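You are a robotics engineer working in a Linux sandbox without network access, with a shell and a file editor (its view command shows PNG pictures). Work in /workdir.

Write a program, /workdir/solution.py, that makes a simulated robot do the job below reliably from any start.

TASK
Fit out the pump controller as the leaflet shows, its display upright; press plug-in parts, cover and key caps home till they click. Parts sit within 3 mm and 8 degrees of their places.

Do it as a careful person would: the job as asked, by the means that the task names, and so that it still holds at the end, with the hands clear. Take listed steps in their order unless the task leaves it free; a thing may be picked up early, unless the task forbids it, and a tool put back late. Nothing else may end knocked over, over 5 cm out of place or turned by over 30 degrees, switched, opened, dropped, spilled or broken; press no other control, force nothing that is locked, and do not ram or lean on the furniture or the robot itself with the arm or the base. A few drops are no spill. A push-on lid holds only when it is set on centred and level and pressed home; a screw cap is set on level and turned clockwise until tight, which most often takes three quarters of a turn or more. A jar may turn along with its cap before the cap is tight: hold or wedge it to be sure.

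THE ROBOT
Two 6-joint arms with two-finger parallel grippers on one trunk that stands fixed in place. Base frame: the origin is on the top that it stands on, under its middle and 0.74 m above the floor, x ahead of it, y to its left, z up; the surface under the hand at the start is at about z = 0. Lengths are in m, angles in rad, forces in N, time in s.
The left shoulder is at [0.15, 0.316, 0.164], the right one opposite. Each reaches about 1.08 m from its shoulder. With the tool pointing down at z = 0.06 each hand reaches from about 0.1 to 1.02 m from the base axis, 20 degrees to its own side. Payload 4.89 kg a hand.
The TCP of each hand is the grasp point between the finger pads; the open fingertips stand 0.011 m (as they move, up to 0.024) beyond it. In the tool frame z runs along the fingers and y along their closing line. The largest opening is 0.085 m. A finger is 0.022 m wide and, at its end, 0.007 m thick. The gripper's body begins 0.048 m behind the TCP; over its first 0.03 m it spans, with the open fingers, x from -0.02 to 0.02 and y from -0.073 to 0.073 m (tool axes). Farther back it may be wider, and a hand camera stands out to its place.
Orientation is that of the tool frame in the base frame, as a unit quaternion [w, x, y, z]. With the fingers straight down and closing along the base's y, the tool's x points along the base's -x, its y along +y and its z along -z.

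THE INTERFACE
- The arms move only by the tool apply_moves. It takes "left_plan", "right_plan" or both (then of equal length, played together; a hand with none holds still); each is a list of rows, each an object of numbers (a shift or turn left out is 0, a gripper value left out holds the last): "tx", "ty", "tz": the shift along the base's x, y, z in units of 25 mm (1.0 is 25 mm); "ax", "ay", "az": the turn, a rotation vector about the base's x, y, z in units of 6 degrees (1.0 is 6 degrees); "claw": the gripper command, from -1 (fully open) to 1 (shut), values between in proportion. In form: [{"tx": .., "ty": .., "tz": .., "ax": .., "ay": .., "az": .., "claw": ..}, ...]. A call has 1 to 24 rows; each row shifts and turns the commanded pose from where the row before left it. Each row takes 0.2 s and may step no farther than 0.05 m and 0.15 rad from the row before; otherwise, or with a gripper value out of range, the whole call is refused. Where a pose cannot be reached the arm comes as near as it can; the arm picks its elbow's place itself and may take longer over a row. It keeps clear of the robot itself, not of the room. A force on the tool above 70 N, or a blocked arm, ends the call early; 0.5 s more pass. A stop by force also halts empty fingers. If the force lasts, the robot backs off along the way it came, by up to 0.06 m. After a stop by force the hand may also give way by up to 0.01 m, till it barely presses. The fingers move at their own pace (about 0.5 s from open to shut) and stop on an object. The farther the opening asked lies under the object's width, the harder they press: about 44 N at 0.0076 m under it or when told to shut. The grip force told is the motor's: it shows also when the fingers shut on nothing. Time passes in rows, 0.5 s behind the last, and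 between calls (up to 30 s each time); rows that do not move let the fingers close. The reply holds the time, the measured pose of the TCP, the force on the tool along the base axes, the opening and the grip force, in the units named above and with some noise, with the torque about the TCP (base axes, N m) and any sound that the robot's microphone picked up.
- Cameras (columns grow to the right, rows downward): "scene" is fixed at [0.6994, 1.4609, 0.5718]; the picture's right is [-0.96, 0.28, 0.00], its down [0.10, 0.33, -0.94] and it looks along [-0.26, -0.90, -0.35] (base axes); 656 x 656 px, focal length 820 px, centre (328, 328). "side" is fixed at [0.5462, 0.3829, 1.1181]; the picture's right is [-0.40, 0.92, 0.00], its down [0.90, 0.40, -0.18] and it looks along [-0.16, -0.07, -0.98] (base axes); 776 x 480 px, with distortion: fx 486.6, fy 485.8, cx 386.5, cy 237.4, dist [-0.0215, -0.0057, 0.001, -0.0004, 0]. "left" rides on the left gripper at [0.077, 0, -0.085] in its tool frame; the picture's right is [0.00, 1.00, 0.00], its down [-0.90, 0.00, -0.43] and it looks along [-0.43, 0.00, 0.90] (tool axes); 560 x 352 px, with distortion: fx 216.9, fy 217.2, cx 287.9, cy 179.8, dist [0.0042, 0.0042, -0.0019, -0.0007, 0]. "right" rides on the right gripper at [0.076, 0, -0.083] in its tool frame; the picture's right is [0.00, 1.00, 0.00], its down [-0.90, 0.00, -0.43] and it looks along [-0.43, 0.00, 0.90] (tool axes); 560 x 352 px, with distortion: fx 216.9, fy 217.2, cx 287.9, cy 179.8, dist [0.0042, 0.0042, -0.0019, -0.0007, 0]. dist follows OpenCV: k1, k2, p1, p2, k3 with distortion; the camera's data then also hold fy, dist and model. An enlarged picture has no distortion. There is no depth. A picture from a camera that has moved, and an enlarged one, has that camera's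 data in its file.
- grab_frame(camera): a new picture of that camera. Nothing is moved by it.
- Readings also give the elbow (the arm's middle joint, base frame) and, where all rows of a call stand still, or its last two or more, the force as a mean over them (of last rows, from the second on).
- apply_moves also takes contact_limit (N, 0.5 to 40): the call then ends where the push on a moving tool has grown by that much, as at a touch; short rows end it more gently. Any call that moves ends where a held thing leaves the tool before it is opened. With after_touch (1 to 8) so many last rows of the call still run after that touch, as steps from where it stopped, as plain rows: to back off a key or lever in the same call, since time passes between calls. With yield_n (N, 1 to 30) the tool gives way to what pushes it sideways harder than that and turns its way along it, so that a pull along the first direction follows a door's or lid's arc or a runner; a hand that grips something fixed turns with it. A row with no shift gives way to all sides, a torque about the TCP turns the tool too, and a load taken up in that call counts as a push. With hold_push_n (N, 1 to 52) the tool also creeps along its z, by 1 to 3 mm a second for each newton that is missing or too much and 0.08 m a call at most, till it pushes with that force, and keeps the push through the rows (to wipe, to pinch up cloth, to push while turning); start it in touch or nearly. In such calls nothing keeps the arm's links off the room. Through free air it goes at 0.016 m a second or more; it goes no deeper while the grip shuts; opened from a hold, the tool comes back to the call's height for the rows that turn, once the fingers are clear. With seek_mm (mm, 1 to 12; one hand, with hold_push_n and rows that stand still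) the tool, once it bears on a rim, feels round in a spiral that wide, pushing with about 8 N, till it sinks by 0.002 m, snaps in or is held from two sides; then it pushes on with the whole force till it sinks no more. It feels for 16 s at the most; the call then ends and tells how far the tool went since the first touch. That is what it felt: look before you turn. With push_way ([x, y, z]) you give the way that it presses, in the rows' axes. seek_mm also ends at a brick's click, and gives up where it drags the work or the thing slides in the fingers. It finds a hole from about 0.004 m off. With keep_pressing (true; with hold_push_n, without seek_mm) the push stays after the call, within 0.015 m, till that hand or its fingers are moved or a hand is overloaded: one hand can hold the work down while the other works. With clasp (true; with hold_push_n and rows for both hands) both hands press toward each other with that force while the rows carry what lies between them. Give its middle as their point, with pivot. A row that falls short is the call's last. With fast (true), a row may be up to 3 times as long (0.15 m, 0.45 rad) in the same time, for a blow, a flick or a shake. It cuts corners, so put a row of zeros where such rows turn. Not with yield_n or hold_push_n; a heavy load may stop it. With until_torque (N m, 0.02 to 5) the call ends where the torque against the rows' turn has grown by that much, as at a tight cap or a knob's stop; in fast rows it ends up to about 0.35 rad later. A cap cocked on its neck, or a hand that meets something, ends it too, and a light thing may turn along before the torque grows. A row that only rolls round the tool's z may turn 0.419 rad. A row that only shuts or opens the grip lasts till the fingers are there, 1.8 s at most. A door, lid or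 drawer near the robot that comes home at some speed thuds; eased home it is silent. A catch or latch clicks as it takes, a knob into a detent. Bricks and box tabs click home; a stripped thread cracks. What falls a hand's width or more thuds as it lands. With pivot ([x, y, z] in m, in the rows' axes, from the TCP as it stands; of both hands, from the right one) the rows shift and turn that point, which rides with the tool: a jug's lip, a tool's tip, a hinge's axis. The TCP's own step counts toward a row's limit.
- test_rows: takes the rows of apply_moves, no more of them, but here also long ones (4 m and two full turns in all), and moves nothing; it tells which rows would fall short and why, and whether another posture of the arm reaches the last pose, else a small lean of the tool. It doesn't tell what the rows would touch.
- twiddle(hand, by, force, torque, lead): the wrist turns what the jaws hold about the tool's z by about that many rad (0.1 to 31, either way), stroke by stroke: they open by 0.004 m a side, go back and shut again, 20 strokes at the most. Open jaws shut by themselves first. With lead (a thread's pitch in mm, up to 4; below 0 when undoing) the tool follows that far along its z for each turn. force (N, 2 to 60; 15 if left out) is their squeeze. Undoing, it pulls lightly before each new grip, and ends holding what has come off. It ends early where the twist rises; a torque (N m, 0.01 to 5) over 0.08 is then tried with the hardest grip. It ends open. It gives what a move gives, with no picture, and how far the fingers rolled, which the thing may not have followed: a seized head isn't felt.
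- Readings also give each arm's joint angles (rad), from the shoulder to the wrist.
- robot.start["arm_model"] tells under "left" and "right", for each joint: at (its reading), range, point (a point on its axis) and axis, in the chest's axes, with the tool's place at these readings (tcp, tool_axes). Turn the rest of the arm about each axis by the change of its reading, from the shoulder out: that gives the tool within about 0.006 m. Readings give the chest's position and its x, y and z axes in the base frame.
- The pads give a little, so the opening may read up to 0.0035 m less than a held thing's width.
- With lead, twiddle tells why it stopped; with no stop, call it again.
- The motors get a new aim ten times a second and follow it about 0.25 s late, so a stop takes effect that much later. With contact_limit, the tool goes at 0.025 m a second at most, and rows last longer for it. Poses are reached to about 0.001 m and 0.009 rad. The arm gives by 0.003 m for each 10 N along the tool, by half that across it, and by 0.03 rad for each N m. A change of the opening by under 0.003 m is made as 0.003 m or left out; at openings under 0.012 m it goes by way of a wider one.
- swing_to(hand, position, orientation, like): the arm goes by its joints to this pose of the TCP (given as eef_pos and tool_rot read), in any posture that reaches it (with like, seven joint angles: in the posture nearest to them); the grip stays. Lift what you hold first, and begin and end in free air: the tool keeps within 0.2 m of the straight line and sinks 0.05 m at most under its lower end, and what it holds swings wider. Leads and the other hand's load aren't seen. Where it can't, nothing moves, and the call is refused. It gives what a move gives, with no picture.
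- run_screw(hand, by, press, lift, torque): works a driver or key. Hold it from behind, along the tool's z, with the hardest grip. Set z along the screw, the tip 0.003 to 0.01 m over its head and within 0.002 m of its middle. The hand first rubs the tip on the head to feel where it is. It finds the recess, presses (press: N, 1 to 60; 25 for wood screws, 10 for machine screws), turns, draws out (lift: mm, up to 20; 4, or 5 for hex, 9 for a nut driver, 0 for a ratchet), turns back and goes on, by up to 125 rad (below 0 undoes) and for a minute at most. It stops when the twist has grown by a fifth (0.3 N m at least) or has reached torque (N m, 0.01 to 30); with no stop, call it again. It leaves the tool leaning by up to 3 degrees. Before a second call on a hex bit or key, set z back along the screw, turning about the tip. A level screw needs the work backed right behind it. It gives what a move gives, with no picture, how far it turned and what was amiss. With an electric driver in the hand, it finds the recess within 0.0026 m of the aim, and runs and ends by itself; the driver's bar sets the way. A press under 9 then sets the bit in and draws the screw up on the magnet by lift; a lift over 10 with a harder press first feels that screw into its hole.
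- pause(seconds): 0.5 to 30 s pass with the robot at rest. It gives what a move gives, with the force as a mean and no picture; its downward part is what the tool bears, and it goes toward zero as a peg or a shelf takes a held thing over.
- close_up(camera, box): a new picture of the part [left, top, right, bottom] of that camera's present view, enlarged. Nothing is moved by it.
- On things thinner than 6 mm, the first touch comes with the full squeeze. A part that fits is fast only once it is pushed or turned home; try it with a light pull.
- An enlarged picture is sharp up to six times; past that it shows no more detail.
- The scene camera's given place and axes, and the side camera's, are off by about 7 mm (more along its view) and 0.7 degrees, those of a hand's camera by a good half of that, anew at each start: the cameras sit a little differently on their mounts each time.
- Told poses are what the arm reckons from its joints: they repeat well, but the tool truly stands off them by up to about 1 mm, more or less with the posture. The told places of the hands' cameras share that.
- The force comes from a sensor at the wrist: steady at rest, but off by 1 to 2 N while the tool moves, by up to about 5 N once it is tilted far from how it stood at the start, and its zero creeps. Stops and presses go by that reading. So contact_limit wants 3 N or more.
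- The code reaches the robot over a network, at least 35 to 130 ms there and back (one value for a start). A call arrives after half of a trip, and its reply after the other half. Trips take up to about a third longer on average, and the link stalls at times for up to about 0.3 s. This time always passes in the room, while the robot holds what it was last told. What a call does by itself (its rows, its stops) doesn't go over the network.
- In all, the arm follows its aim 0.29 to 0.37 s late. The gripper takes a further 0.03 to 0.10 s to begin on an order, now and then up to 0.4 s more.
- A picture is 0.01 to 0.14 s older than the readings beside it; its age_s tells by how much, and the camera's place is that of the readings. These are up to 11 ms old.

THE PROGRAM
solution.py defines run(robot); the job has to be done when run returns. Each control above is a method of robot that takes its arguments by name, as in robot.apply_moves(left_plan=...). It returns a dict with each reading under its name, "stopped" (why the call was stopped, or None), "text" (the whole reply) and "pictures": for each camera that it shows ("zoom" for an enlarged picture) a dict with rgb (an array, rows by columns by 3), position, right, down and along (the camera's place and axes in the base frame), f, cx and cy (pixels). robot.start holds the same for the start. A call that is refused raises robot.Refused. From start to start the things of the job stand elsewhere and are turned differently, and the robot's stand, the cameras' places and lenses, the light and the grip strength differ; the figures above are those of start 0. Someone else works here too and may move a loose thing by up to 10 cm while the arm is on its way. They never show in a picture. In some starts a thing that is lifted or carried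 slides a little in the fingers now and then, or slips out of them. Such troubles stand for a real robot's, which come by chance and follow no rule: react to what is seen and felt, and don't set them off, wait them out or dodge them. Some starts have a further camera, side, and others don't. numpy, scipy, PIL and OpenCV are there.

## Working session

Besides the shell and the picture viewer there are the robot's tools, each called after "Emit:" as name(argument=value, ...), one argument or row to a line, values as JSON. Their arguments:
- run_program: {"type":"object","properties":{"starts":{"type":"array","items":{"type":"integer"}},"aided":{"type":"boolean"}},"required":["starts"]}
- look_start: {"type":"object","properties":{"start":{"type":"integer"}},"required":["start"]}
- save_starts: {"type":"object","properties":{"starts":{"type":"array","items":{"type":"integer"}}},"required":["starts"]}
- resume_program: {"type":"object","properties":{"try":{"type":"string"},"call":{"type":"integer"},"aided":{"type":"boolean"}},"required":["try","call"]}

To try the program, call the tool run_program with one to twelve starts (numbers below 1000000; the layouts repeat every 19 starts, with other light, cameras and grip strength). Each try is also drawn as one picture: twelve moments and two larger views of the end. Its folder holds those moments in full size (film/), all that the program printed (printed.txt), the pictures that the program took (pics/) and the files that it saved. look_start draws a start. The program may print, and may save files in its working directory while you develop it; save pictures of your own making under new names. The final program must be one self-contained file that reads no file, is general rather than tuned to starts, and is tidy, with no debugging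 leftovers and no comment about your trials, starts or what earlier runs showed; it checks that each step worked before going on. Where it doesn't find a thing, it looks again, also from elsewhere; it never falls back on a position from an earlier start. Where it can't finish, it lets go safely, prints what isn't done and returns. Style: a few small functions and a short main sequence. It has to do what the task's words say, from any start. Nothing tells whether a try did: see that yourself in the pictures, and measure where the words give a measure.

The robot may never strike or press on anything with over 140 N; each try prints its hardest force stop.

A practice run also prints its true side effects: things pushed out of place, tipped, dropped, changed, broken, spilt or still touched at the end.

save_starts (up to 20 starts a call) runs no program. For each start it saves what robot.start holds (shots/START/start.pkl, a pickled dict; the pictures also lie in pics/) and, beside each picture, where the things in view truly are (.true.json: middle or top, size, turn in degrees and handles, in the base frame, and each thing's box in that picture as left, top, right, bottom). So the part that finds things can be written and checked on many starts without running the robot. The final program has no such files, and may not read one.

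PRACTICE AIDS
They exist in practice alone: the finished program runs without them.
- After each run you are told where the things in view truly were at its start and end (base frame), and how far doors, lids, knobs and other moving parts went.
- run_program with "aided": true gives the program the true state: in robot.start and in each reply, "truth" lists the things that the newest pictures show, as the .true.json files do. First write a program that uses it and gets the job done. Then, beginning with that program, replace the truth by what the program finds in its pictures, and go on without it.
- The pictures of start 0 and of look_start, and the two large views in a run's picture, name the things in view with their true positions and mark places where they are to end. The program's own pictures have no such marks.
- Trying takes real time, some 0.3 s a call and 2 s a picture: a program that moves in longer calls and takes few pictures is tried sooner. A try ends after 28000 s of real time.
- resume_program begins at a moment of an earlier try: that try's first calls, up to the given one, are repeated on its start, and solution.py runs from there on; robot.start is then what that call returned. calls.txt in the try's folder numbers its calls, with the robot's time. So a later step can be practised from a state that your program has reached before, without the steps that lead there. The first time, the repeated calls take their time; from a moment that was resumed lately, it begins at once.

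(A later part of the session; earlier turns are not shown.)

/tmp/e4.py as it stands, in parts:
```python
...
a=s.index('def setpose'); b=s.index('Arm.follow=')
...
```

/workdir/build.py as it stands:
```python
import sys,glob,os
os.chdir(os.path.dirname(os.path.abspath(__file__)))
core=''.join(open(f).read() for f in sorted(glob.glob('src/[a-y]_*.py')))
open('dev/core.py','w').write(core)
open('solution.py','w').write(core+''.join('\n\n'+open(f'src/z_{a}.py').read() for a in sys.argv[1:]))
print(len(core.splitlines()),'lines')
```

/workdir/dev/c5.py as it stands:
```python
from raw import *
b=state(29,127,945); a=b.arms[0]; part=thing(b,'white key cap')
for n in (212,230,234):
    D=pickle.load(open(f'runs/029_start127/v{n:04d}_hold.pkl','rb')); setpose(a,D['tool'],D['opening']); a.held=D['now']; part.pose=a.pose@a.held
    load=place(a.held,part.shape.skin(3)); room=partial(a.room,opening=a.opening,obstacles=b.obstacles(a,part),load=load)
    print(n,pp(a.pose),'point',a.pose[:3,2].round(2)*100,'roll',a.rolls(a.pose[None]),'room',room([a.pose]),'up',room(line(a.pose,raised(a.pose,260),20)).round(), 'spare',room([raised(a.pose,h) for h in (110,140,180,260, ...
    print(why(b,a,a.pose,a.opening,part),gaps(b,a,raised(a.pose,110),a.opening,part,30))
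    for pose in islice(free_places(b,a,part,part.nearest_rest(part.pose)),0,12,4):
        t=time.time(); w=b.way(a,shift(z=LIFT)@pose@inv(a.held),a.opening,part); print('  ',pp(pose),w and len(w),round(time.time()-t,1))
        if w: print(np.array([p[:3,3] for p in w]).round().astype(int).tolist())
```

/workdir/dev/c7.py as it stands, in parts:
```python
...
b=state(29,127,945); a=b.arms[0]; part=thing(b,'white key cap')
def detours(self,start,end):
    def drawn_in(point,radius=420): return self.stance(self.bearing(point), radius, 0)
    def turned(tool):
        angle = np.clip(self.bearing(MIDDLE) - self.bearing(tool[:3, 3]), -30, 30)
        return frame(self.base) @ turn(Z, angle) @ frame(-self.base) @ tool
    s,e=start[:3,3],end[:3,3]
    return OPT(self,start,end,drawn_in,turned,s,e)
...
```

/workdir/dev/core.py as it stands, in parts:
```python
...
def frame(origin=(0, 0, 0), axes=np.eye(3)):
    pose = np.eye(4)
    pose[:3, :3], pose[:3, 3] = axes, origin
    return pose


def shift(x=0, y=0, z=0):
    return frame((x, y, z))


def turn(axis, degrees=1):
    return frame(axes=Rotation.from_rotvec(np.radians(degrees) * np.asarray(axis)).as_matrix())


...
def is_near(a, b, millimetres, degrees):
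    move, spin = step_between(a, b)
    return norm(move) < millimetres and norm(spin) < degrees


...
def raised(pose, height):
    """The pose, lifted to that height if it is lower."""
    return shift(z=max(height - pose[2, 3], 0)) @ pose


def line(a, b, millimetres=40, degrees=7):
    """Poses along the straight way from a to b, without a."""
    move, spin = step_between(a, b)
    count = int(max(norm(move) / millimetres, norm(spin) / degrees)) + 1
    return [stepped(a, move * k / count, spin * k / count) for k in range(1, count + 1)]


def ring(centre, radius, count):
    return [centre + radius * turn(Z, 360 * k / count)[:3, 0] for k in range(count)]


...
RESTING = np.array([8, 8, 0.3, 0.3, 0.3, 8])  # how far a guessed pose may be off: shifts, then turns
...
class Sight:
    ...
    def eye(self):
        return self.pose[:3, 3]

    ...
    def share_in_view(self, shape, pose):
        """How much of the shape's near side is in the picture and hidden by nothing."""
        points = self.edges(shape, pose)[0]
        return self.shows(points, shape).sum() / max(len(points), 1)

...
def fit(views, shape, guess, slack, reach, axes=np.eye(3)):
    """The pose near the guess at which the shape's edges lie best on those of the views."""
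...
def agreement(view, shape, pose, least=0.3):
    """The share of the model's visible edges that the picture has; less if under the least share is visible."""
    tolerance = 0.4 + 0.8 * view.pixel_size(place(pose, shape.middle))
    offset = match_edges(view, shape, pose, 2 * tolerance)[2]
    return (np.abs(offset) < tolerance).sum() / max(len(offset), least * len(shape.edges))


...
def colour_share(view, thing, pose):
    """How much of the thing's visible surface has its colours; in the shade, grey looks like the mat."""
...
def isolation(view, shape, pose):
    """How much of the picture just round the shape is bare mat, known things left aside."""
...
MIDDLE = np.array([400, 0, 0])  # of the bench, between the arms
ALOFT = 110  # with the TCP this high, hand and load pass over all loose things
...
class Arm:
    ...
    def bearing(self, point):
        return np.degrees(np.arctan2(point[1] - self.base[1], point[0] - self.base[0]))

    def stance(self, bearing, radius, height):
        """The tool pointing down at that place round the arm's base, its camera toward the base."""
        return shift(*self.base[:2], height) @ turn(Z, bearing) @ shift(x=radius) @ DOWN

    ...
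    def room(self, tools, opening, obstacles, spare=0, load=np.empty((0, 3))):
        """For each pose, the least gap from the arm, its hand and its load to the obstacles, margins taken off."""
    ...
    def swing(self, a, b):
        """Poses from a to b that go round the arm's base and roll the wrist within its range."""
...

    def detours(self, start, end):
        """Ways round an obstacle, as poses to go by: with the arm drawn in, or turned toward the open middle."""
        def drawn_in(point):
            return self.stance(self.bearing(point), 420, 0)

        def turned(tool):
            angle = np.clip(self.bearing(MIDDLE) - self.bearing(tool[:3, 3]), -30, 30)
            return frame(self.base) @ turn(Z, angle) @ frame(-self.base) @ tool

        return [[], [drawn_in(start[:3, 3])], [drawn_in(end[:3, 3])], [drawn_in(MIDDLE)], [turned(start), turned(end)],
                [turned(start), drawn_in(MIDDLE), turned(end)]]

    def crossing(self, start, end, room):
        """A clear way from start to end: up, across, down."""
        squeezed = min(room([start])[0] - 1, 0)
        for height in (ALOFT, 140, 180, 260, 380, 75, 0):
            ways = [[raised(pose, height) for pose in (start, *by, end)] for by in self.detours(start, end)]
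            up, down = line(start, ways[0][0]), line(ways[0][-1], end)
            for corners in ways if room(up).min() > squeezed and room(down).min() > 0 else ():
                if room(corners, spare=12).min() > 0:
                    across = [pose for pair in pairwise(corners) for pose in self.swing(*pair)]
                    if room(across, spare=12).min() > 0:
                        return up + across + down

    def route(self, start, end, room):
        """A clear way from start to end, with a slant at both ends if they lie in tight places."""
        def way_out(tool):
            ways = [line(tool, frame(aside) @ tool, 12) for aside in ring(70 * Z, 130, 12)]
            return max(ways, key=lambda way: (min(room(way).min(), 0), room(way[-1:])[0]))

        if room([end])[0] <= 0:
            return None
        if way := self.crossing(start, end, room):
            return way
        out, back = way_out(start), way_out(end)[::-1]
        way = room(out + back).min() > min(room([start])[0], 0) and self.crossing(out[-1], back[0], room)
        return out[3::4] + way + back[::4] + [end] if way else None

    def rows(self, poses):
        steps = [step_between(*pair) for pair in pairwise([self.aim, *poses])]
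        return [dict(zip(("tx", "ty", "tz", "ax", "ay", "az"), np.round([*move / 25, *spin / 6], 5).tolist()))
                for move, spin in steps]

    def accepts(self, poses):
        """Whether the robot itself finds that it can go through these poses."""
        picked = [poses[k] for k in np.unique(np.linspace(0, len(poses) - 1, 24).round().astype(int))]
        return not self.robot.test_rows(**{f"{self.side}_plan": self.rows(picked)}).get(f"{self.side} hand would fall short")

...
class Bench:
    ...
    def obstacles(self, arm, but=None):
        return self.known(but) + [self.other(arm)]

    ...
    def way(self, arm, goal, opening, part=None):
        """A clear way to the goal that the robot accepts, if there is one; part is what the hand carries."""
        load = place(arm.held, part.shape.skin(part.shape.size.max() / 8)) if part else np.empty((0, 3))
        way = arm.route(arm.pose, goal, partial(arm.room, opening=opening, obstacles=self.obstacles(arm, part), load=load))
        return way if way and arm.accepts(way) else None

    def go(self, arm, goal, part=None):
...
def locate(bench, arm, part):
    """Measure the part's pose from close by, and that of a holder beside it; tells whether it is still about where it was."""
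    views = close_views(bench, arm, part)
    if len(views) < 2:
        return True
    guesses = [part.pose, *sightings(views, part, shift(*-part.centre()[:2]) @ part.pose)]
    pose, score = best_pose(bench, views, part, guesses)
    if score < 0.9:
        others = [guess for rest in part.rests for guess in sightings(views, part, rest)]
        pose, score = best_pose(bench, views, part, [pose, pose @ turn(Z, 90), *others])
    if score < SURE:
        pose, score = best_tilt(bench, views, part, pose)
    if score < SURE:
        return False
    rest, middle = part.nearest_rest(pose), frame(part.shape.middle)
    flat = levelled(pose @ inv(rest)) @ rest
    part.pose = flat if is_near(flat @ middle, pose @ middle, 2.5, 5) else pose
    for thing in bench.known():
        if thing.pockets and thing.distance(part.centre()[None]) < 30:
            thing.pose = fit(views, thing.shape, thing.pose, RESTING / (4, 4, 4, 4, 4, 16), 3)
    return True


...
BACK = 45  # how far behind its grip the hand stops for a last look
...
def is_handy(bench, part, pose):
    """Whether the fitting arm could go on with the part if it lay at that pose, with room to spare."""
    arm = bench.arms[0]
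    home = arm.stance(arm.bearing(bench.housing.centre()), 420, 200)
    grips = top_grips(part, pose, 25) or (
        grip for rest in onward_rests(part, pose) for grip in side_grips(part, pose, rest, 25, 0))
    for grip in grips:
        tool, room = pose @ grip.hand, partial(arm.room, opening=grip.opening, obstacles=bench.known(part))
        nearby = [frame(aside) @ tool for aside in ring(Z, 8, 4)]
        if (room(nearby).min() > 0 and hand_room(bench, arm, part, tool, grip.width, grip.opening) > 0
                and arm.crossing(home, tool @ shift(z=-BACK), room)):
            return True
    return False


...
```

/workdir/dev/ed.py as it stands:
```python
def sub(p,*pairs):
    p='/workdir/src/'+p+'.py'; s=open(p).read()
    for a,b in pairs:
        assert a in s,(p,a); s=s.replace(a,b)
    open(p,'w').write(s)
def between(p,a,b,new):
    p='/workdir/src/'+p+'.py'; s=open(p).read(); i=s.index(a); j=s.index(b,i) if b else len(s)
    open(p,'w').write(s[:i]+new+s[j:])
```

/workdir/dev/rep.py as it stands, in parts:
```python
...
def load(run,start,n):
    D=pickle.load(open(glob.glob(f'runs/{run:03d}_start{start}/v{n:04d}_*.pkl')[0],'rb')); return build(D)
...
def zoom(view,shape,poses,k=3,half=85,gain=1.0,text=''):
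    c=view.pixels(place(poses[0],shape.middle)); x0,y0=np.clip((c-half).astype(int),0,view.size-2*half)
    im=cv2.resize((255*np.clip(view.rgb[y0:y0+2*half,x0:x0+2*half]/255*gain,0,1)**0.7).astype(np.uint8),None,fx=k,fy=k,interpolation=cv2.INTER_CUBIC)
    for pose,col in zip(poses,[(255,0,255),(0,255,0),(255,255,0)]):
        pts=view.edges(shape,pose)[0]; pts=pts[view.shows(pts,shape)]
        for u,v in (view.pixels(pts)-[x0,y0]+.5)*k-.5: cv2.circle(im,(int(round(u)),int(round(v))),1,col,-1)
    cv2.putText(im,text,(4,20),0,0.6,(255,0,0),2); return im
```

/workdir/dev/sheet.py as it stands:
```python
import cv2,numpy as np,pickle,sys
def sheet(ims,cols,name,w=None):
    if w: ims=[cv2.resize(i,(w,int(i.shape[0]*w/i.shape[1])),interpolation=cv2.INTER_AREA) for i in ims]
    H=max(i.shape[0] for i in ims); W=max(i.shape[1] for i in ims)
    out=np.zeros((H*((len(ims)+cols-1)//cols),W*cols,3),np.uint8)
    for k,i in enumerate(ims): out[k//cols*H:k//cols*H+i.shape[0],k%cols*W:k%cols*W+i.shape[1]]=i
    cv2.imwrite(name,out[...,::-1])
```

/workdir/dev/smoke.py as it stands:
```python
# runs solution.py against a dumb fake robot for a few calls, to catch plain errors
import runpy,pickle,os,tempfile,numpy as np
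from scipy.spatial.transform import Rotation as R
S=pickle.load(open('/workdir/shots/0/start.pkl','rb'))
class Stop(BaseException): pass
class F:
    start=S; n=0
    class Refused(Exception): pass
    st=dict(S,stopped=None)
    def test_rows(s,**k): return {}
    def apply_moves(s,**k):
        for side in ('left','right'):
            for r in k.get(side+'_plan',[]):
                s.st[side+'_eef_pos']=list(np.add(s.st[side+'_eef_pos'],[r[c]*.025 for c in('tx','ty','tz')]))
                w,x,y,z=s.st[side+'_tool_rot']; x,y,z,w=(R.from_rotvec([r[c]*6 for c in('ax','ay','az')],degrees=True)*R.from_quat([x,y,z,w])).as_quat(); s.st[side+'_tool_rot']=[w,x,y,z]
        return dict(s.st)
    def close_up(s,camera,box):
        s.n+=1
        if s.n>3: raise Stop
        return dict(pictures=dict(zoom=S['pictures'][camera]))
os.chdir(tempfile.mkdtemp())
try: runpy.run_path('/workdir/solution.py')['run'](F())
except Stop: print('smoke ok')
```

```bash
cd /workdir && grep -c REFUSED runs/02[2-9]*/log.txt | grep -v ":0"; grep -h REFUSED runs/02[2-4]*/log.txt runs/029_start1[023][0-68-9]/log.txt | cut -c1-100 | head -30
python3 - <<'EOF'
import sys; sys.path.insert(0,'dev')
from ed import *
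sub('e_bench',("""    part.pose = flat if is_near(flat @ middle, pose @ middle, 2.5, 5) else pose
""","""    degrees = 9 if part.is_round else 5  # a round part may seem rolled about its axis
    part.pose = flat if is_near(flat @ middle, pose @ middle, 2.5, degrees) else pose
"""),
("""        way = arm.route(arm.pose, goal, partial(arm.room, opening=opening, obstacles=self.obstacles(arm, part), load=load))
        return way if way and arm.accepts(way) else None
""","""        room = partial(arm.room, opening=opening, obstacles=self.obstacles(arm, part), load=load)
        return next(filter(arm.accepts, islice(arm.routes(arm.pose, goal, room), 4)), None)
"""))
between('d_arm','    def detours(','    def rows(','''    def detours(self, start, end):
        """Ways round an obstacle, as poses to go by: with the arm drawn in, or turned toward the open middle."""
        def drawn_in(point):
            return self.stance(self.bearing(point), 420, 0)

        def tucked(tool):
            return frame(self.stance(self.bearing(tool[:3, 3]), 300, 0)[:3, 3], tool[:3, :3])

        def turned(tool):
            angle = np.clip(self.bearing(MIDDLE) - self.bearing(tool[:3, 3]), -30, 30)
            return frame(self.base) @ turn(Z, angle) @ frame(-self.base) @ tool

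        return [[], [drawn_in(start[:3, 3])], [drawn_in(end[:3, 3])], [drawn_in(MIDDLE)], [turned(start), turned(end)],
                [turned(start), drawn_in(MIDDLE), turned(end)], [tucked(start), tucked(end)]]

    def crossings(self, start, end, room):
        """Clear ways from start to end: up, across, down; the lowest first."""
        squeezed = min(room([start])[0] - 1, 0)
        for height in (ALOFT, 140, 180, 260, 380, 75, 0):
            ways = [[raised(pose, height) for pose in (start, *by, end)] for by in self.detours(start, end)]
            up, down = line(start, ways[0][0]), line(ways[0][-1], end)
            for corners in ways if room(up).min() > squeezed and room(down).min() > 0 else ():
                if room(corners, spare=12).min() > 0:
                    across = [pose for pair in pairwise(corners) for pose in self.swing(*pair)]
                    if room(across, spare=12).min() > 0:
                        yield up + across + down

    def routes(self, start, end, room):
        """Clear ways from start to end; the last ones have a slant at both ends, as for tight places."""
        def way_out(tool):
            ways = [line(tool, frame(aside) @ tool, 12) for aside in ring(70 * Z, 130, 12)]
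            return max(ways, key=lambda way: (min(room(way).min(), 0), room(way[-1:])[0]))

        if room([end])[0] > 0:
            yield from self.crossings(start, end, room)
            out, back = way_out(start), way_out(end)[::-1]
            if room(out + back).min() > min(room([start])[0], 0):
                yield from (out[3::4] + way + back[::4] + [end] for way in self.crossings(out[-1], back[0], room))

''')
sub('f_job',("and arm.crossing(home, tool @ shift(z=-BACK), room)):","and any(arm.crossings(home, tool @ shift(z=-BACK), room))):"))
EOF
grep -n "route\|crossing" dev/*.py src/z_*.py | grep -v "^dev/core" | cut -c1-120; python3 build.py dev; python3 dev/c5.py 2>&1 | cut -c1-700; cat resume.json; cat src/z_resume.py; cat src/z_probe.py
```

```text
runs/022_start21/log.txt:2
runs/023_start42/log.txt:105
runs/024_start108/log.txt:1
runs/024_start110/log.txt:1
runs/024_start112/log.txt:3
runs/029_start127/log.txt:40
runs/029_start129/log.txt:1
runs/029_start131/log.txt:1
[946|704] REFUSED right (177.1,-301.4,70.3) -z off=20.0 yaw=-156.7
[1299|923] REFUSED left (183.7,-326.1,110.0) -z off=0.0 yaw=-110.2
[2706|1840] REFUSED left (362.9,424.8,110.0) -z off=0.0 yaw=150.0
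[2706|1841] REFUSED left (366.6,411.1,110.0) -z off=0.0 yaw=-120.0
[2706|1842] REFUSED left (376.6,428.4,110.0) -z off=0.0 yaw=60.0
[2706|1843] REFUSED left (380.3,414.7,110.0) -z off=0.0 yaw=-30.0
[2706|1844] REFUSED left (442.9,424.8,110.0) -z off=0.0 yaw=150.0
[2706|1845] REFUSED left (446.6,411.1,110.0) -z off=0.0 yaw=-120.0
[2706|1846] REFUSED left (456.6,428.4,110.0) -z off=0.0 yaw=60.0
[2706|1847] REFUSED left (460.3,414.7,110.0) -z off=0.0 yaw=-30.0
[2706|1848] REFUSED left (418.9,479.9,110.0) -z off=0.0 yaw=158.7
[2706|1849] REFUSED left (424.5,467.0,110.0) -z off=0.0 yaw=-111.3
[2706|1850] REFUSED left (431.8,485.6,110.0) -z off=0.0 yaw=68.7
[2706|1851] REFUSED left (437.5,472.7,110.0) -z off=0.0 yaw=-21.3
[2706|1852] REFUSED left (362.0,502.4,110.0) -z off=0.0 yaw=164.4
[2706|1853] REFUSED left (368.9,490.1,110.0) -z off=0.0 yaw=-105.6
[2706|1854] REFUSED left (381.2,497.1,110.0) -z off=0.0 yaw=-15.6
[2706|1855] REFUSED left (343.4,487.7,110.0) -z off=0.0 yaw=162.5
[2706|1856] REFUSED left (349.9,475.2,110.0) -z off=0.0 yaw=-107.5
[2706|1857] REFUSED left (356.0,494.2,110.0) -z off=0.0 yaw=72.5
[2706|1858] REFUSED left (362.5,481.7,110.0) -z off=0.0 yaw=-17.5
[2706|1859] REFUSED left (351.3,424.7,110.0) -z off=0.0 yaw=149.9
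[2706|1860] REFUSED left (355.0,411.0,110.0) -z off=0.0 yaw=-120.1
[2706|1861] REFUSED left (365.0,428.3,110.0) -z off=0.0 yaw=59.9
[2706|1862] REFUSED left (368.7,414.7,110.0) -z off=0.0 yaw=-30.1
[2706|1863] REFUSED left (345.5,361.5,110.0) -z off=0.0 yaw=137.4
[2706|1864] REFUSED left (346.1,347.4,110.0) -z off=0.0 yaw=-132.6
[2706|1865] REFUSED left (359.6,362.1,110.0) -z off=0.0 yaw=47.4
[2706|1866] REFUSED left (360.2,348.0,110.0) -z off=0.0 yaw=-42.6
[2706|1867] REFUSED left (364.5,346.7,110.0) -z off=0.0 yaw=135.6
dev/c7.py:23:        print(n,k,[ (w and len(w)) for pose in places for w in [a.crossing(a.pose,shift(z=LIFT)@pose@inv(a.
src/z_probe.py:4:        load=place(a.held,part.shape.skin(3)); way=a.route(a.pose,shift(z=LIFT)@pose@inv(a.held),partia
1554 lines
212 (-32.6,80.7,53.0) -z off=40.9 yaw=138.9 point [ 48. -44. -76.] roll [-58.2] room [-2.8] up [-1.  8. 18. 20. 20. 20. 20. 20. 20. 20. 20.] spare [ 8. 15. 15. 15. 15.]
({'mast': -2.8}, np.float64(28.3)) {'mast': (19.6, [-11.0, -20.0, 24.0])}
   (298.9,27.5,6.0) +x off=15.0 yaw=-60.0 None 2.7
   (282.1,-11.9,6.0) +x off=15.0 yaw=-0.0 55 3.4
[[-53, 115, 75], [-73, 150, 96], [-93, 185, 118], [-98, 193, 123], [-73, 178, 123], [-47, 165, 123], [-20, 156, 123], [8, 149, 123], [37, 145, 123], [58, 130, 122], [81, 116, 120], [106, 104, 119], [133, 95, 118], [162, 87, 116], [193, 83, 115], [224, 81, 114], [257, 82, 113], [290, 86, 111], [324, 94, 110], [327, 90, 110], [330, 87, 111], [332, 83, 111], [335, 80, 112], [338, 77, 112], [341, 73, 113], [344, 70, 113], [346, 66, 113], [349, 63, 114], [352, 59, 114], [355, 56, 115], [358, 52, 115], [360, 49, 116], [363, 46, 116], [366, 42, 117], [369, 39, 117], [371, 35, 117], [374, 32, 118], [377, 28, 118], [380, 25, 119], [383, 21, 119], [385, 18, 120], [388, 15, 120],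 [391, 11, 120], [360, 
   (381.6,-31.7,6.0) +x off=15.0 yaw=150.0 40 3.6
[[-53, 115, 75], [-73, 150, 96], [-93, 185, 118], [-98, 193, 123], [-73, 178, 123], [-47, 165, 123], [-20, 156, 123], [8, 149, 123], [37, 145, 123], [58, 130, 122], [81, 116, 120], [106, 104, 119], [133, 95, 118], [162, 87, 116], [193, 83, 115], [224, 81, 114], [257, 82, 113], [290, 86, 111], [324, 94, 110], [334, 81, 111], [345, 68, 112], [355, 55, 113], [366, 43, 114], [376, 30, 115], [386, 17, 116], [397, 4, 117], [407, -9, 118], [417, -22, 119], [428, -34, 119], [438, -47, 120], [409, -69, 120], [378, -90, 120], [346, -109, 120], [313, -125, 120], [313, -125, 120], [313, -125, 120], [333, -91, 99], [353, -56, 77], [373, -21, 56], [378, -13, 50]]
230 (-34.7,81.9,51.8) -z off=43.9 yaw=-42.4 point [ 51. -47. -72.] roll [121.3] room [1.6] up [2. 6. 6. 6. 6. 6. 6. 6. 6. 6. 6.] spare [6. 6. 6. 6. 6.]
({'mast': 1.6}, np.float64(27.8)) {'mast': (20.5, [11.0, 20.0, 24.0]), 'mast/ball': (16.5, 18)}
   (283.9,-18.4,6.0) +x off=0.0 yaw=30.0 None 4.9
   (288.6,-0.7,6.0) +x off=0.0 yaw=-60.0 None 3.4
   (324.4,7.7,6.0) +x off=0.0 yaw=-0.0 None 4.4
234 (-31.4,79.8,53.1) -z off=35.2 yaw=-44.1 point [ 41. -40. -82.] roll [127.] room [-5.7] up [-3.  7. 17. 19. 19. 19. 19. 19. 19. 19. 19.] spare [ 8. 13. 13. 13. 13.]
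({'mast': -5.7}, np.float64(28.1)) {'mast': (19.5, [11.0, 20.0, 24.0]), 'mast/ball': (33.5, 18)}
   (283.9,-18.4,6.0) -y off=0.0 yaw=30.0 44 2.9
[[-31, 120, 75], [-31, 160, 96], [-31, 200, 118], [-31, 210, 123], [-26, 200, 123], [-19, 190, 122], [-12, 181, 122], [-5, 172, 121], [4, 163, 121], [13, 154, 120], [22, 146, 120], [32, 138, 119], [43, 130, 119], [54, 123, 118], [66, 116, 118], [78, 110, 117], [91, 104, 117], [104, 98, 117], [117, 94, 116], [132, 90, 116], [146, 86, 115], [161, 83, 115], [176, 81, 114], [192, 79, 114], [208, 78, 113], [224, 78, 113], [240, 79, 112], [257, 80, 112], [273, 82, 111], [290, 85, 111], [307, 89, 110], [324, 94, 110], [310, 62, 112], [292, 30, 114], [271, -1, 116], [246, -31, 118], [219, -60, 120], [188, -86, 122], [188, -86, 122], [188, -86, 122], [222, -66, 101], [257, -46, 79], [292, -26, 58], [
   (306.4,-18.4,6.0) -y off=0.0 yaw=150.0 59 1.5
[[-31, 80, 85], [-31, 80, 117], [-31, 80, 148], [-31, 80, 180], [-25, 105, 180], [-18, 130, 180], [-13, 129, 180], [-7, 128, 180], [-2, 127, 180], [3, 126, 180], [8, 125, 180], [13, 124, 180], [19, 123, 180], [24, 122, 180], [29, 122, 180], [34, 121, 180], [40, 121, 180], [45, 121, 180], [50, 120, 180], [56, 120, 180], [61, 120, 180], [66, 120, 180], [72, 120, 180], [77, 121, 180], [82, 121, 180], [88, 121, 180], [93, 122, 180], [98, 123, 180], [103, 123, 180], [109, 124, 180], [114, 125, 180], [119, 126, 180], [124, 127, 180], [130, 128, 180], [135, 130, 180], [140, 131, 180], [145, 133, 180], [150, 134, 180], [155, 136, 180], [160, 137, 180], [165, 139, 180], [170, 141, 180], [175, 143, 18
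   (320.9,-28.4,6.0) -y off=0.0 yaw=30.0 39 0.4
[[-31, 80, 82], [-31, 80, 110], [-25, 105, 110], [-18, 130, 110], [-9, 128, 110], [0, 126, 110], [9, 125, 110], [18, 123, 110], [27, 122, 110], [36, 121, 110], [45, 121, 110], [54, 120, 110], [63, 120, 110], [72, 120, 110], [81, 121, 110], [90, 122, 110], [99, 123, 110], [108, 124, 110], [116, 126, 110], [125, 127, 110], [134, 130, 110], [143, 132, 110], [151, 135, 110], [160, 137, 110], [169, 141, 110], [177, 144, 110], [185, 148, 110], [193, 151, 110], [201, 156, 110], [209, 160, 110], [217, 165, 110], [237, 132, 110], [257, 99, 110], [277, 67, 110], [297, 34, 110], [317, 1, 110], [337, -31, 110], [337, -31, 81], [337, -31, 52]]
{"start":127,"state":"/workdir/runs/029_start127/state945.pkl","hold":"/workdir/runs/029_start127/v0234_hold.pkl"}
import json as _json
_CFG=_json.load(open('/workdir/resume.json'))
class _Resumed:
    def __init__(s,r): s._r=r; s.start=_pk.load(open(f"/workdir/shots/{_CFG['start']}/start.pkl",'rb'))
    def __getattr__(s,n): return getattr(s._r,n)
def survey(bench):
    _B[0]=bench; S=_pk.load(open(_CFG['state'],'rb'))
    if 'poses' not in S: S=dict(poses=S,fitted=[],cams=[])
    for t in bench.things: t.pose=S['poses'][t.name]
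    for p in bench.parts: p.is_fitted=p.name in S['fitted']
    bench.put_housing(bench.housing.pose); bench.arms.sort(key=lambda a:norm(a.base-bench.housing.centre()))
    R=bench.robot.pause(seconds=0.5)
    for a in bench.arms:
        a.read(R); a.aim=a.pose
        for side,mount,mat in S['cams']:
            if side==a.side: a.camera.mount,a.camera.mat=mount,mat
    a=bench.arms[0]
    if 'hold' in _CFG:
        D=_pk.load(open(_CFG['hold'],'rb')); a.part=next(p for p in bench.parts if p.name==D['name']); a.held=D['now']; a.part.pose=a.pose@a.held; a.part.tried=[a.pose]
        if not S['cams']:
            a.camera.mount,a.camera.mat=D['views'][0]['mount'],D['views'][0]['mat']; bench.arms[1].camera.mat=a.camera.mat
    if 'dropped' in _CFG:
        p=next(p for p in bench.parts if p.name==_CFG['dropped']); p.pose=frame(a.pose[:3,3]-30*Z,p.pose[:3,:3])
    _FIRST[0]=True
_FIRST=[False]; _fit_part=fit_part; _persist3=persist
def fit_part(bench,part):
    if _FIRST[0]: _FIRST[0]=False; raise Mishap('resumed')
    return _fit_part(bench,part)
def persist(bench,part):
    if not part.is_fitted and (part.name in _CFG.get('only',[part.name])): _persist3(bench,part)
_run2=run
def run(robot): _run2(_Resumed(robot))
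def run(robot):
    bench=Bench(_Resumed(robot)); survey(bench); a=bench.arms[0]; part=a.part
    for k,pose in enumerate(islice(free_places(bench,a,part,part.nearest_rest(part.pose)),0,12,4)):
        load=place(a.held,part.shape.skin(3)); way=a.route(a.pose,shift(z=LIFT)@pose@inv(a.held),partial(a.room,opening=a.opening,obstacles=bench.obstacles(a,part),load=load))
        if not way: continue
        picked=[way[k] for k in np.unique(np.linspace(0,len(way)-1,24).round().astype(int))]
        r=robot.test_rows(left_plan=a.rows(picked)); print(r['text'][:500]); print(np.array([p[:3,3] for p in picked[:12]]).round().astype(int).tolist())
        r=robot.test_rows(left_plan=a.rows(way[:24])); print(r['text'][:300])
```

```bash
cd /workdir && grep -n -B12 -m1 REFUSED runs/023_start42/log.txt | cut -c1-220; grep -n REFUSED runs/023_start42/log.txt | tail -1; awk '/REFUSED/{l=NR} {a[NR]=$0} END{for(i=l-1;i<l+8;i++) print substr(a[i],1,200)}' runs/023_start42/log.txt; grep -n "^18[34][0-9]\b" runs/023_start42/calls.txt | cut -c1-300 | head -20; head -3 runs/023_start42/calls.txt
```

```text
832-[2615|1809] identify #808 OK [('black key cap', 0.82), ('black relay', 0.49)] (39.3,185.5,5.0) +x off=5.5 yaw=-106.4 1.5s
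833-[2615|1810] identify #809 no [('black relay', 0.28)] (94.3,509.0,6.8) +x off=0.8 yaw=-46.6 0.8s
834-[2615|1811] identify #810 no [('black relay', 0.42)] (590.9,420.5,11.4) +x off=3.6 yaw=45.5 0.9s
835-[2615|1812] identify #811 no [('black relay', 0.46)] (252.2,76.7,12.3) +x off=2.8 yaw=45.1 1.0s
836-[2615|1813] identify #812 no [('black relay', 0.47)] (659.2,382.4,26.3) +y off=3.3 yaw=-134.8 0.9s
837-[2615|1814] identify #813 no [('black relay', 0.62)] (562.8,288.0,11.5) +z off=1.6 yaw=129.2 1.2s
838-[2615|1815] identify #814 no [('black relay', 0.23)] (561.3,468.6,25.2) +y off=3.7 yaw=-137.3 0.8s
839-[2615|1816] identify #815 no [('black relay', 0.38)] (464.5,367.2,18.8) -x off=0.6 yaw=47.1 0.9s
840-[2640|1823] locate capacitor right True ['#816', '#817'] [0.97, 0.9] (441.3,69.6,0.0) +z off=0.0 yaw=-29.6 moved [-0.4, 0.7, -0.4] [0.2, 0.0, -30.0]
841-[2649|1830] locate display right True ['#818', '#819'] [0.88, 0.83] (154.3,254.0,0.0) +z off=0.0 yaw=33.3 moved [1.6, 0.6, 1.9] [0.2, 0.7, -0.5]
842-[2664|1837] locate black key cap right True ['#820', '#821'] [0.9, 0.85] (37.5,186.5,6.0) +x off=0.0 yaw=-113.0 moved [-1.8, 0.9, 1.0] [5.2, -1.9, -6.6]
843-[2690|1838] MISHAP in persist the black relay could not be fitted
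844:[2706|1840] REFUSED left (362.9,424.8,110.0) -z off=0.0 yaw=150.0
950:[2725|1947] REFUSED left (358.1,446.6,68.2) -z off=28.0 yaw=116.6
[2725|1946] REFUSED left (358.1,446.6,68.2) -z off=28.0 yaw=-63.4
[2725|1947] REFUSED left (358.1,446.6,68.2) -z off=28.0 yaw=116.6
[2725|1947] carrying_plan yellow fuse left False 12.4s
[2763|1957] locate yellow fuse right True ['#823', '#824'] [0.96, 0.93] (360.1,414.5,6.0) +x off=0.0 yaw=26.9 moved [-0.3, 0.4, 0.0] [-0.0, -0.0, 0.3]
[2763|1959] carrying_plan yellow fuse right True 3.6s
[2780|1968] take yellow fuse right #825 a=0.96 seen [0.1, 0.3, -0.0] [0.0, -0.0, -0.5] width 18.1/18/30 tool (368.2,418.3,54.4) -z off=10.3 yaw=26.2 held [-0.2, 0.0, 0.9] [-0.0, -0.4, -0.1]
[2782|1971] hold True #826 a=1.00 slid [0.1, -0.0, 0.1] [0.0, 0.0, -0.1] w=18.1
[2788|1974]   send {'contact_limit': 3} stopped: : the force on the tool changed by as much as heard: None F [0.3, -0.3, 0.8] part in housing (-143.6,-158.7,6.0) +x off=0.1 yaw=165.0 []
[2791|1976] put yellow fuse (395.7,443.0,6.0) +x off=0.1 yaw=30.0
1830:1830 2649.4 s close_up
1831:1831 2651.3 s apply_moves
1832:1832 2654.5 s test_rows
1833:1833 2659.5 s apply_moves
1834:1834 2659.6 s close_up
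1835:1835 2659.8 s test_rows
1836:1836 2663.6 s apply_moves
1837:1837 2663.7 s close_up
1838:1838 2690.5 s apply_moves
1839:1839 2706.4 s apply_moves
1840:1840 2706.6 s test_rows
1841:1841 2706.8 s test_rows
1842:1842 2707.0 s test_rows
1843:1843 2707.2 s test_rows
1844:1844 2707.4 s test_rows
1845:1845 2707.6 s test_rows
1846:1846 2707.8 s test_rows
1847:1847 2708.0 s test_rows
1848:1848 2708.2 s test_rows
1849:1849 2708.4 s test_rows
1 1.5 s apply_moves
2 3.1 s apply_moves
3 3.2 s test_rows
```

```bash
cd /workdir && python3 - <<'EOF'
import sys; sys.path.insert(0,'dev')
from ed import *
between('d_arm','    def detours(','    def crossings(','''    def detours(self, start, end):
        """Ways round an obstacle, as poses to go by: with the arm drawn in, or turned toward the open middle."""
        def drawn_in(point, radius=420):
            return self.stance(self.bearing(point), radius, 0)

        def tucked(tool):
            return frame(drawn_in(tool[:3, 3], 300)[:3, 3], tool[:3, :3])

        def turned(tool):
            angle = np.clip(self.bearing(MIDDLE) - self.bearing(tool[:3, 3]), -30, 30)
            return frame(self.base) @ turn(Z, angle) @ frame(-self.base) @ tool

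        return [[], [drawn_in(start[:3, 3])], [drawn_in(end[:3, 3])], [drawn_in(MIDDLE)],
                [turned(start), turned(end)], [turned(start), drawn_in(MIDDLE), turned(end)],
                [tucked(start), drawn_in(MIDDLE, 300)], [drawn_in(MIDDLE, 300), tucked(end)]]

''')
EOF
python3 build.py dev; python3 dev/c5.py 2>&1 | cut -c1-300
```

```text
1555 lines
212 (-32.6,80.7,53.0) -z off=40.9 yaw=138.9 point [ 48. -44. -76.] roll [-58.2] room [-2.8] up [-1.  8. 18. 20. 20. 20. 20. 20. 20. 20. 20.] spare [ 8. 15. 15. 15. 15.]
({'mast': -2.8}, np.float64(28.3)) {'mast': (19.6, [-11.0, -20.0, 24.0])}
   (298.9,27.5,6.0) +x off=15.0 yaw=-60.0 None 3.3
   (282.1,-11.9,6.0) +x off=15.0 yaw=-0.0 34 0.6
[[-33, 81, 82], [-33, 81, 110], [-26, 106, 110], [-19, 131, 110], [21, 123, 110], [61, 120, 110], [102, 123, 110], [141, 131, 110], [179, 145, 110], [215, 164, 110], [249, 187, 110], [253, 178, 110], [256, 168, 110], [260, 159, 110], [263, 149, 110], [266, 139, 110], [270, 129, 110], [272, 119, 110]
   (271.9,-40.1,6.0) +x off=15.0 yaw=-0.0 35 0.6
[[-33, 81, 82], [-33, 81, 110], [-26, 106, 110], [-19, 131, 110], [21, 123, 110], [61, 120, 110], [102, 123, 110], [141, 131, 110], [179, 145, 110], [215, 164, 110], [249, 187, 110], [252, 177, 110], [256, 167, 110], [260, 156, 110], [263, 146, 110], [266, 136, 110], [269, 125, 110], [271, 114, 110]
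230 (-34.7,81.9,51.8) -z off=43.9 yaw=-42.4 point [ 51. -47. -72.] roll [121.3] room [1.6] up [2. 6. 6. 6. 6. 6. 6. 6. 6. 6. 6.] spare [6. 6. 6. 6. 6.]
({'mast': 1.6}, np.float64(27.8)) {'mast': (20.5, [11.0, 20.0, 24.0]), 'mast/ball': (16.5, 18)}
   (311.9,27.5,6.0) +x off=0.0 yaw=-120.0 58 1.4
[[-35, 82, 81], [-35, 82, 111], [-35, 82, 140], [-28, 107, 140], [-21, 131, 140], [-11, 129, 140], [0, 126, 140], [10, 124, 140], [21, 123, 140], [31, 122, 140], [42, 121, 140], [52, 120, 140], [63, 120, 140], [73, 121, 140], [84, 121, 140], [95, 122, 140], [105, 124, 140], [115, 125, 140], [126, 12
   (283.9,-5.4,6.0) +x off=0.0 yaw=-30.0 48 1.2
[[-35, 82, 81], [-35, 82, 111], [-35, 82, 140], [-28, 107, 140], [-21, 131, 140], [-11, 129, 140], [0, 126, 140], [10, 124, 140], [21, 123, 140], [31, 122, 140], [42, 121, 140], [52, 120, 140], [63, 120, 140], [73, 121, 140], [84, 121, 140], [95, 122, 140], [105, 124, 140], [115, 125, 140], [126, 12
   (363.9,16.1,6.0) +x off=0.0 yaw=-60.0 52 1.3
[[-35, 82, 81], [-35, 82, 111], [-35, 82, 140], [-28, 107, 140], [-21, 131, 140], [-11, 129, 140], [0, 126, 140], [10, 124, 140], [21, 123, 140], [31, 122, 140], [42, 121, 140], [52, 120, 140], [63, 120, 140], [73, 121, 140], [84, 121, 140], [95, 122, 140], [105, 124, 140], [115, 125, 140], [126, 12
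234 (-31.4,79.8,53.1) -z off=35.2 yaw=-44.1 point [ 41. -40. -82.] roll [127.] room [-5.7] up [-3.  7. 17. 19. 19. 19. 19. 19. 19. 19. 19.] spare [ 8. 13. 13. 13. 13.]
({'mast': -5.7}, np.float64(28.1)) {'mast': (19.5, [11.0, 20.0, 24.0]), 'mast/ball': (33.5, 18)}
   (311.9,27.5,6.0) -y off=0.0 yaw=-120.0 54 0.5
[[-31, 80, 82], [-31, 80, 110], [-25, 105, 110], [-18, 130, 110], [-7, 128, 110], [3, 126, 110], [14, 124, 110], [25, 122, 110], [36, 121, 110], [47, 120, 110], [57, 120, 110], [68, 120, 110], [79, 121, 110], [90, 122, 110], [101, 123, 110], [112, 125, 110], [122, 127, 110], [133, 129, 110], [143, 1
   (283.9,-5.4,6.0) -y off=0.0 yaw=-30.0 44 0.5
[[-31, 80, 82], [-31, 80, 110], [-25, 105, 110], [-18, 130, 110], [-7, 128, 110], [3, 126, 110], [14, 124, 110], [25, 122, 110], [36, 121, 110], [47, 120, 110], [57, 120, 110], [68, 120, 110], [79, 121, 110], [90, 122, 110], [101, 123, 110], [112, 125, 110], [122, 127, 110], [133, 129, 110], [143, 1
   (363.9,16.1,6.0) -y off=0.0 yaw=-60.0 48 0.5
[[-31, 80, 82], [-31, 80, 110], [-25, 105, 110], [-18, 130, 110], [-7, 128, 110], [3, 126, 110], [14, 124, 110], [25, 122, 110], [36, 121, 110], [47, 120, 110], [57, 120, 110], [68, 120, 110], [79, 121, 110], [90, 122, 110], [101, 123, 110], [112, 125, 110], [122, 127, 110], [133, 129, 110], [143, 1
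```

```bash
cd /workdir && cat > dev/c8.py <<'EOF'
from rep import *
ims=[]
for n in (192,206,214,236,254,268):
    D=load(29,127,n); p=D['part']
    for v in D['views']:
        pose=fit(D['views'],p.shape,D['pose'],RESTING,2)
        t=f"{n} a{agreement(v,p.shape,pose):.2f} s{v.share_in_view(p.shape,pose):.2f} i{isolation(v,p.shape,pose):.2f} c{colour_share(v,p,pose):.2f}"
        print(t,v.eye.round(),v.grain)
        ims.append(zoom(v,p.shape,[pose],k=1,half=170,text=t))
im=np.vstack([np.hstack(ims[k:k+4]) for k in range(0,12,4)]); cv2.imwrite('v/a.jpg',im[...,::-1])
EOF
python3 dev/c8.py
```

```text
192 a0.90 s1.00 i1.00 c0.97 [ 35. 187. 192.] 0.8026643
192 a0.58 s1.00 i0.53 c0.95 [-141.   -6.  211.] 1.0414948
206 a0.94 s1.00 i1.00 c0.96 [ 36. 187. 192.] 0.81004137
206 a0.48 s1.00 i0.59 c0.95 [-140.   -5.  212.] 1.0252042
214 a0.76 s1.00 i1.00 c0.95 [ 35. 189. 191.] 0.81268954
214 a0.73 s1.00 i0.61 c0.95 [-140.   -5.  212.] 1.0537624
236 a0.93 s1.00 i1.00 c0.96 [ 36. 187. 192.] 0.80502677
236 a0.69 s1.00 i0.53 c0.93 [-140.   -6.  211.] 1.0408951
254 a0.94 s1.00 i1.00 c0.98 [ 35. 188. 192.] 0.818903
254 a0.54 s1.00 i0.52 c0.96 [-140.   -7.  212.] 1.0609634
268 a0.91 s1.00 i1.00 c0.96 [ 34. 188. 191.] 0.81434
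268 a0.49 s1.00 i0.52 c0.95 [-142.   -6.  212.] 1.0413218
```

View /workdir/v/a.jpg

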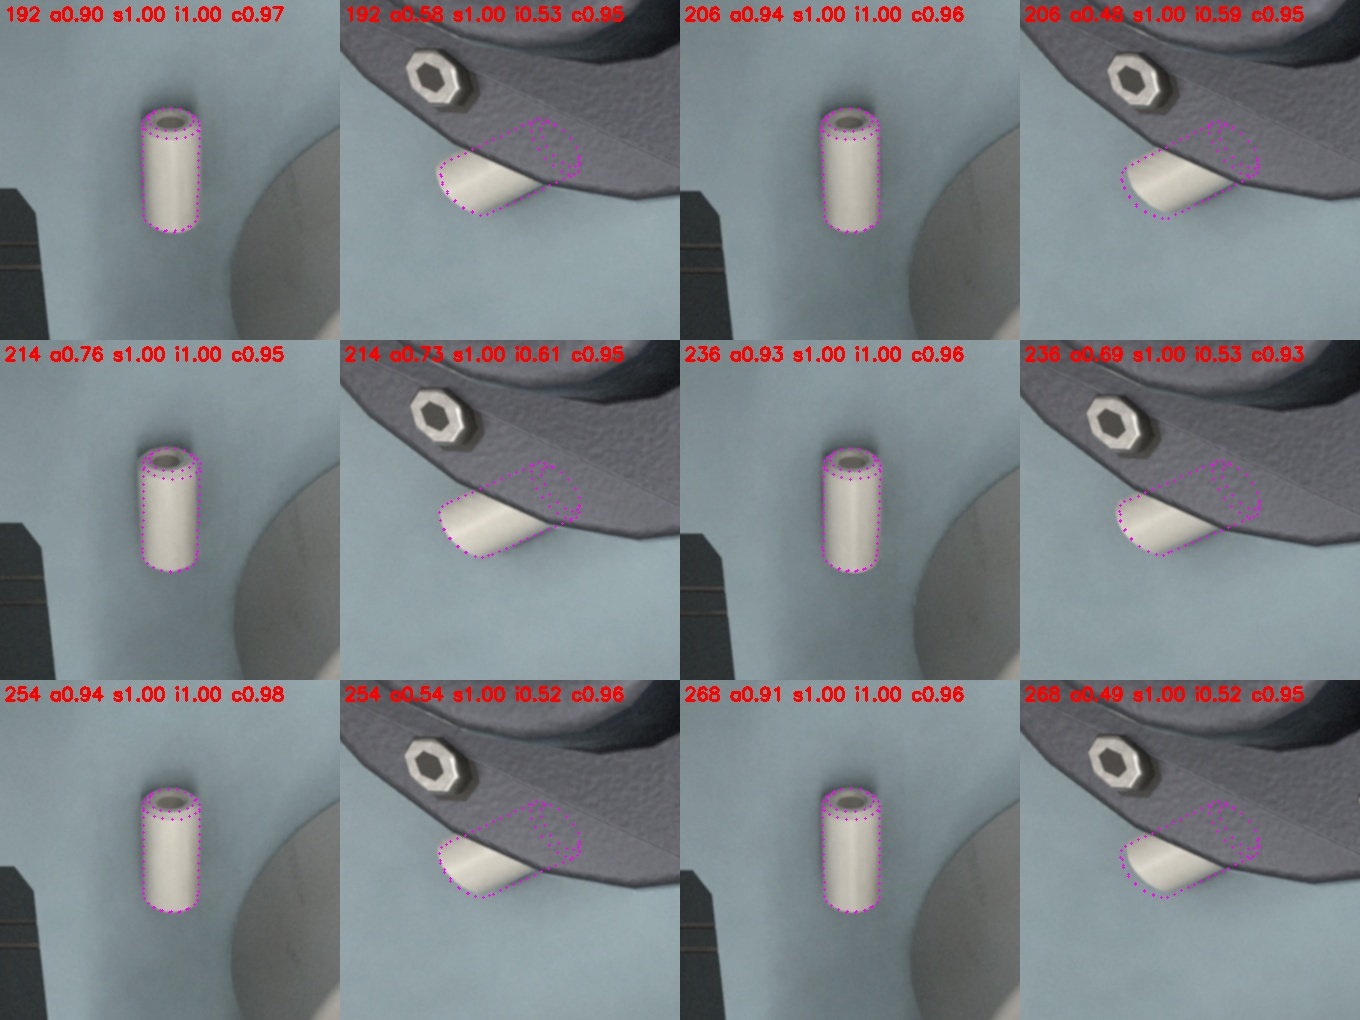

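```bash
cd /workdir && echo '{"start":127,"state":"/workdir/runs/029_start127/state945.pkl","only":["white key cap"]}' > resume.json && python3 build.py dev resume && python3 dev/smoke.py
```

```text
1555 lines
end 0 0 1Traceback (most recent call last):
  File "/workdir/dev/smoke.py", line 22, in <module>
    try: runpy.run_path('/workdir/solution.py')['run'](F())
         ~~~~~~~~~~~~~~~~~~~~~~~~~~~~~~~~~~~~~~~~~~~~~^^^^^
  File "/workdir/solution.py", line 1680, in run
    def run(robot): _run2(_Resumed(robot))
                    ~~~~~^^^^^^^^^^^^^^^^^
  File "/workdir/solution.py", line 1644, in run
    try: _run(_Counting(robot))
         ~~~~^^^^^^^^^^^^^^^^^^
  File "/workdir/solution.py", line 1550, in run
    survey(bench)
    ~~~~~~^^^^^^^
  File "/workdir/solution.py", line 1660, in survey
    R=bench.robot.pause(seconds=0.5)
      ^^^^^^^^^^^^^^^^^
  File "/workdir/solution.py", line 1636, in __getattr__
    f=getattr(s._r,n)
  File "/workdir/solution.py", line 1653, in __getattr__
    def __getattr__(s,n): return getattr(s._r,n)
                                 ~~~~~~~^^^^^^^^
AttributeError: 'F' object has no attribute 'pause'
```

Emit:
resume_program(
  try="029_start127",
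  call=945,
)

```text
start 127: the program ran to its end; ended at 1574 s after 124 calls; force stops 0; side effects: none; picture: runs/032_start127/film.png
truly, at the start (base frame, m): white capacitor middle [0.071, 0.089, 0.028], turned -172.0 degrees; green terminal plug middle [0.35, 0.438, 0.007], turned -168.0 degrees; orange terminal plug middle [0.654, 0.28, 0.007], turned 77.0 degrees; grey terminal plug middle [0.525, 0.142, 0.007], turned -20.0 degrees; black relay middle [0.29, 0.35, 0.007], turned -52.0 degrees; purple flow module middle [0.403, 0.016, 0.006], turned 136.0 degrees; blue relay middle [0.587, 0.522, 0.007], turned -65.0 degrees; red fuse middle [0.206, 0.336, 0.006], turned 89.0 degrees; yellow fuse middle [0.387, 0.399, 0.006], turned 117.0 degrees; display module middle [0.229, 0.245, 0.017], turned -57.0 degrees; controller cover middle [0.294, -0.087, 0.027], turned 148.0 degrees; red key cap middle [0.176, 0.274, 0.006], turned -43.0 degrees; yellow key cap middle [0.314, 0.296, 0.006], turned -134.0 degrees; white key cap middle [-0.023, 0.071, 0.006], turned 49.0 degrees; black key cap middle [0.122, -0.127, 0.006], turned -79.0 degrees; controller leaflet middle [0.659, 0.068, 0.133], turned -131.0 degrees
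truly, at the end (base frame, m): white capacitor middle [0.371, 0.194, 0.048], turned 86.0 degrees; green terminal plug middle [0.442, 0.219, 0.036], turned -135.0 degrees; orange terminal plug middle [0.419, 0.243, 0.036], turned 45.0 degrees; grey terminal plug middle [0.397, 0.264, 0.036], turned -136.0 degrees; black relay middle [0.418, 0.197, 0.038], turned -135.0 degrees; purple flow module middle [0.396, 0.219, 0.035], turned 44.0 degrees; blue relay middle [0.374, 0.241, 0.035], turned -136.0 degrees; red fuse middle [0.398, 0.167, 0.033], turned -135.0 degrees; yellow fuse middle [0.345, 0.224, 0.033], turned -136.0 degrees; display module middle [0.351, 0.141, 0.038], turned -135.0 degrees; controller cover middle [0.371, 0.195, 0.055], turned -135.0 degrees; red key cap middle [0.176, 0.274, 0.006], turned -43.0 degrees; yellow key cap middle [0.314, 0.296, 0.006], turned -134.0 degrees; white key cap middle [0.306, 0.179, 0.057], turned 44.0 degrees; black key cap middle [0.294, 0.166, 0.057], turned 12.0 degrees; controller housing middle [0.376, 0.2, 0.03], turned -135.0 degrees
white key cap: resumed
white key cap: the fingers missed it
end 1573.5 124 30
```

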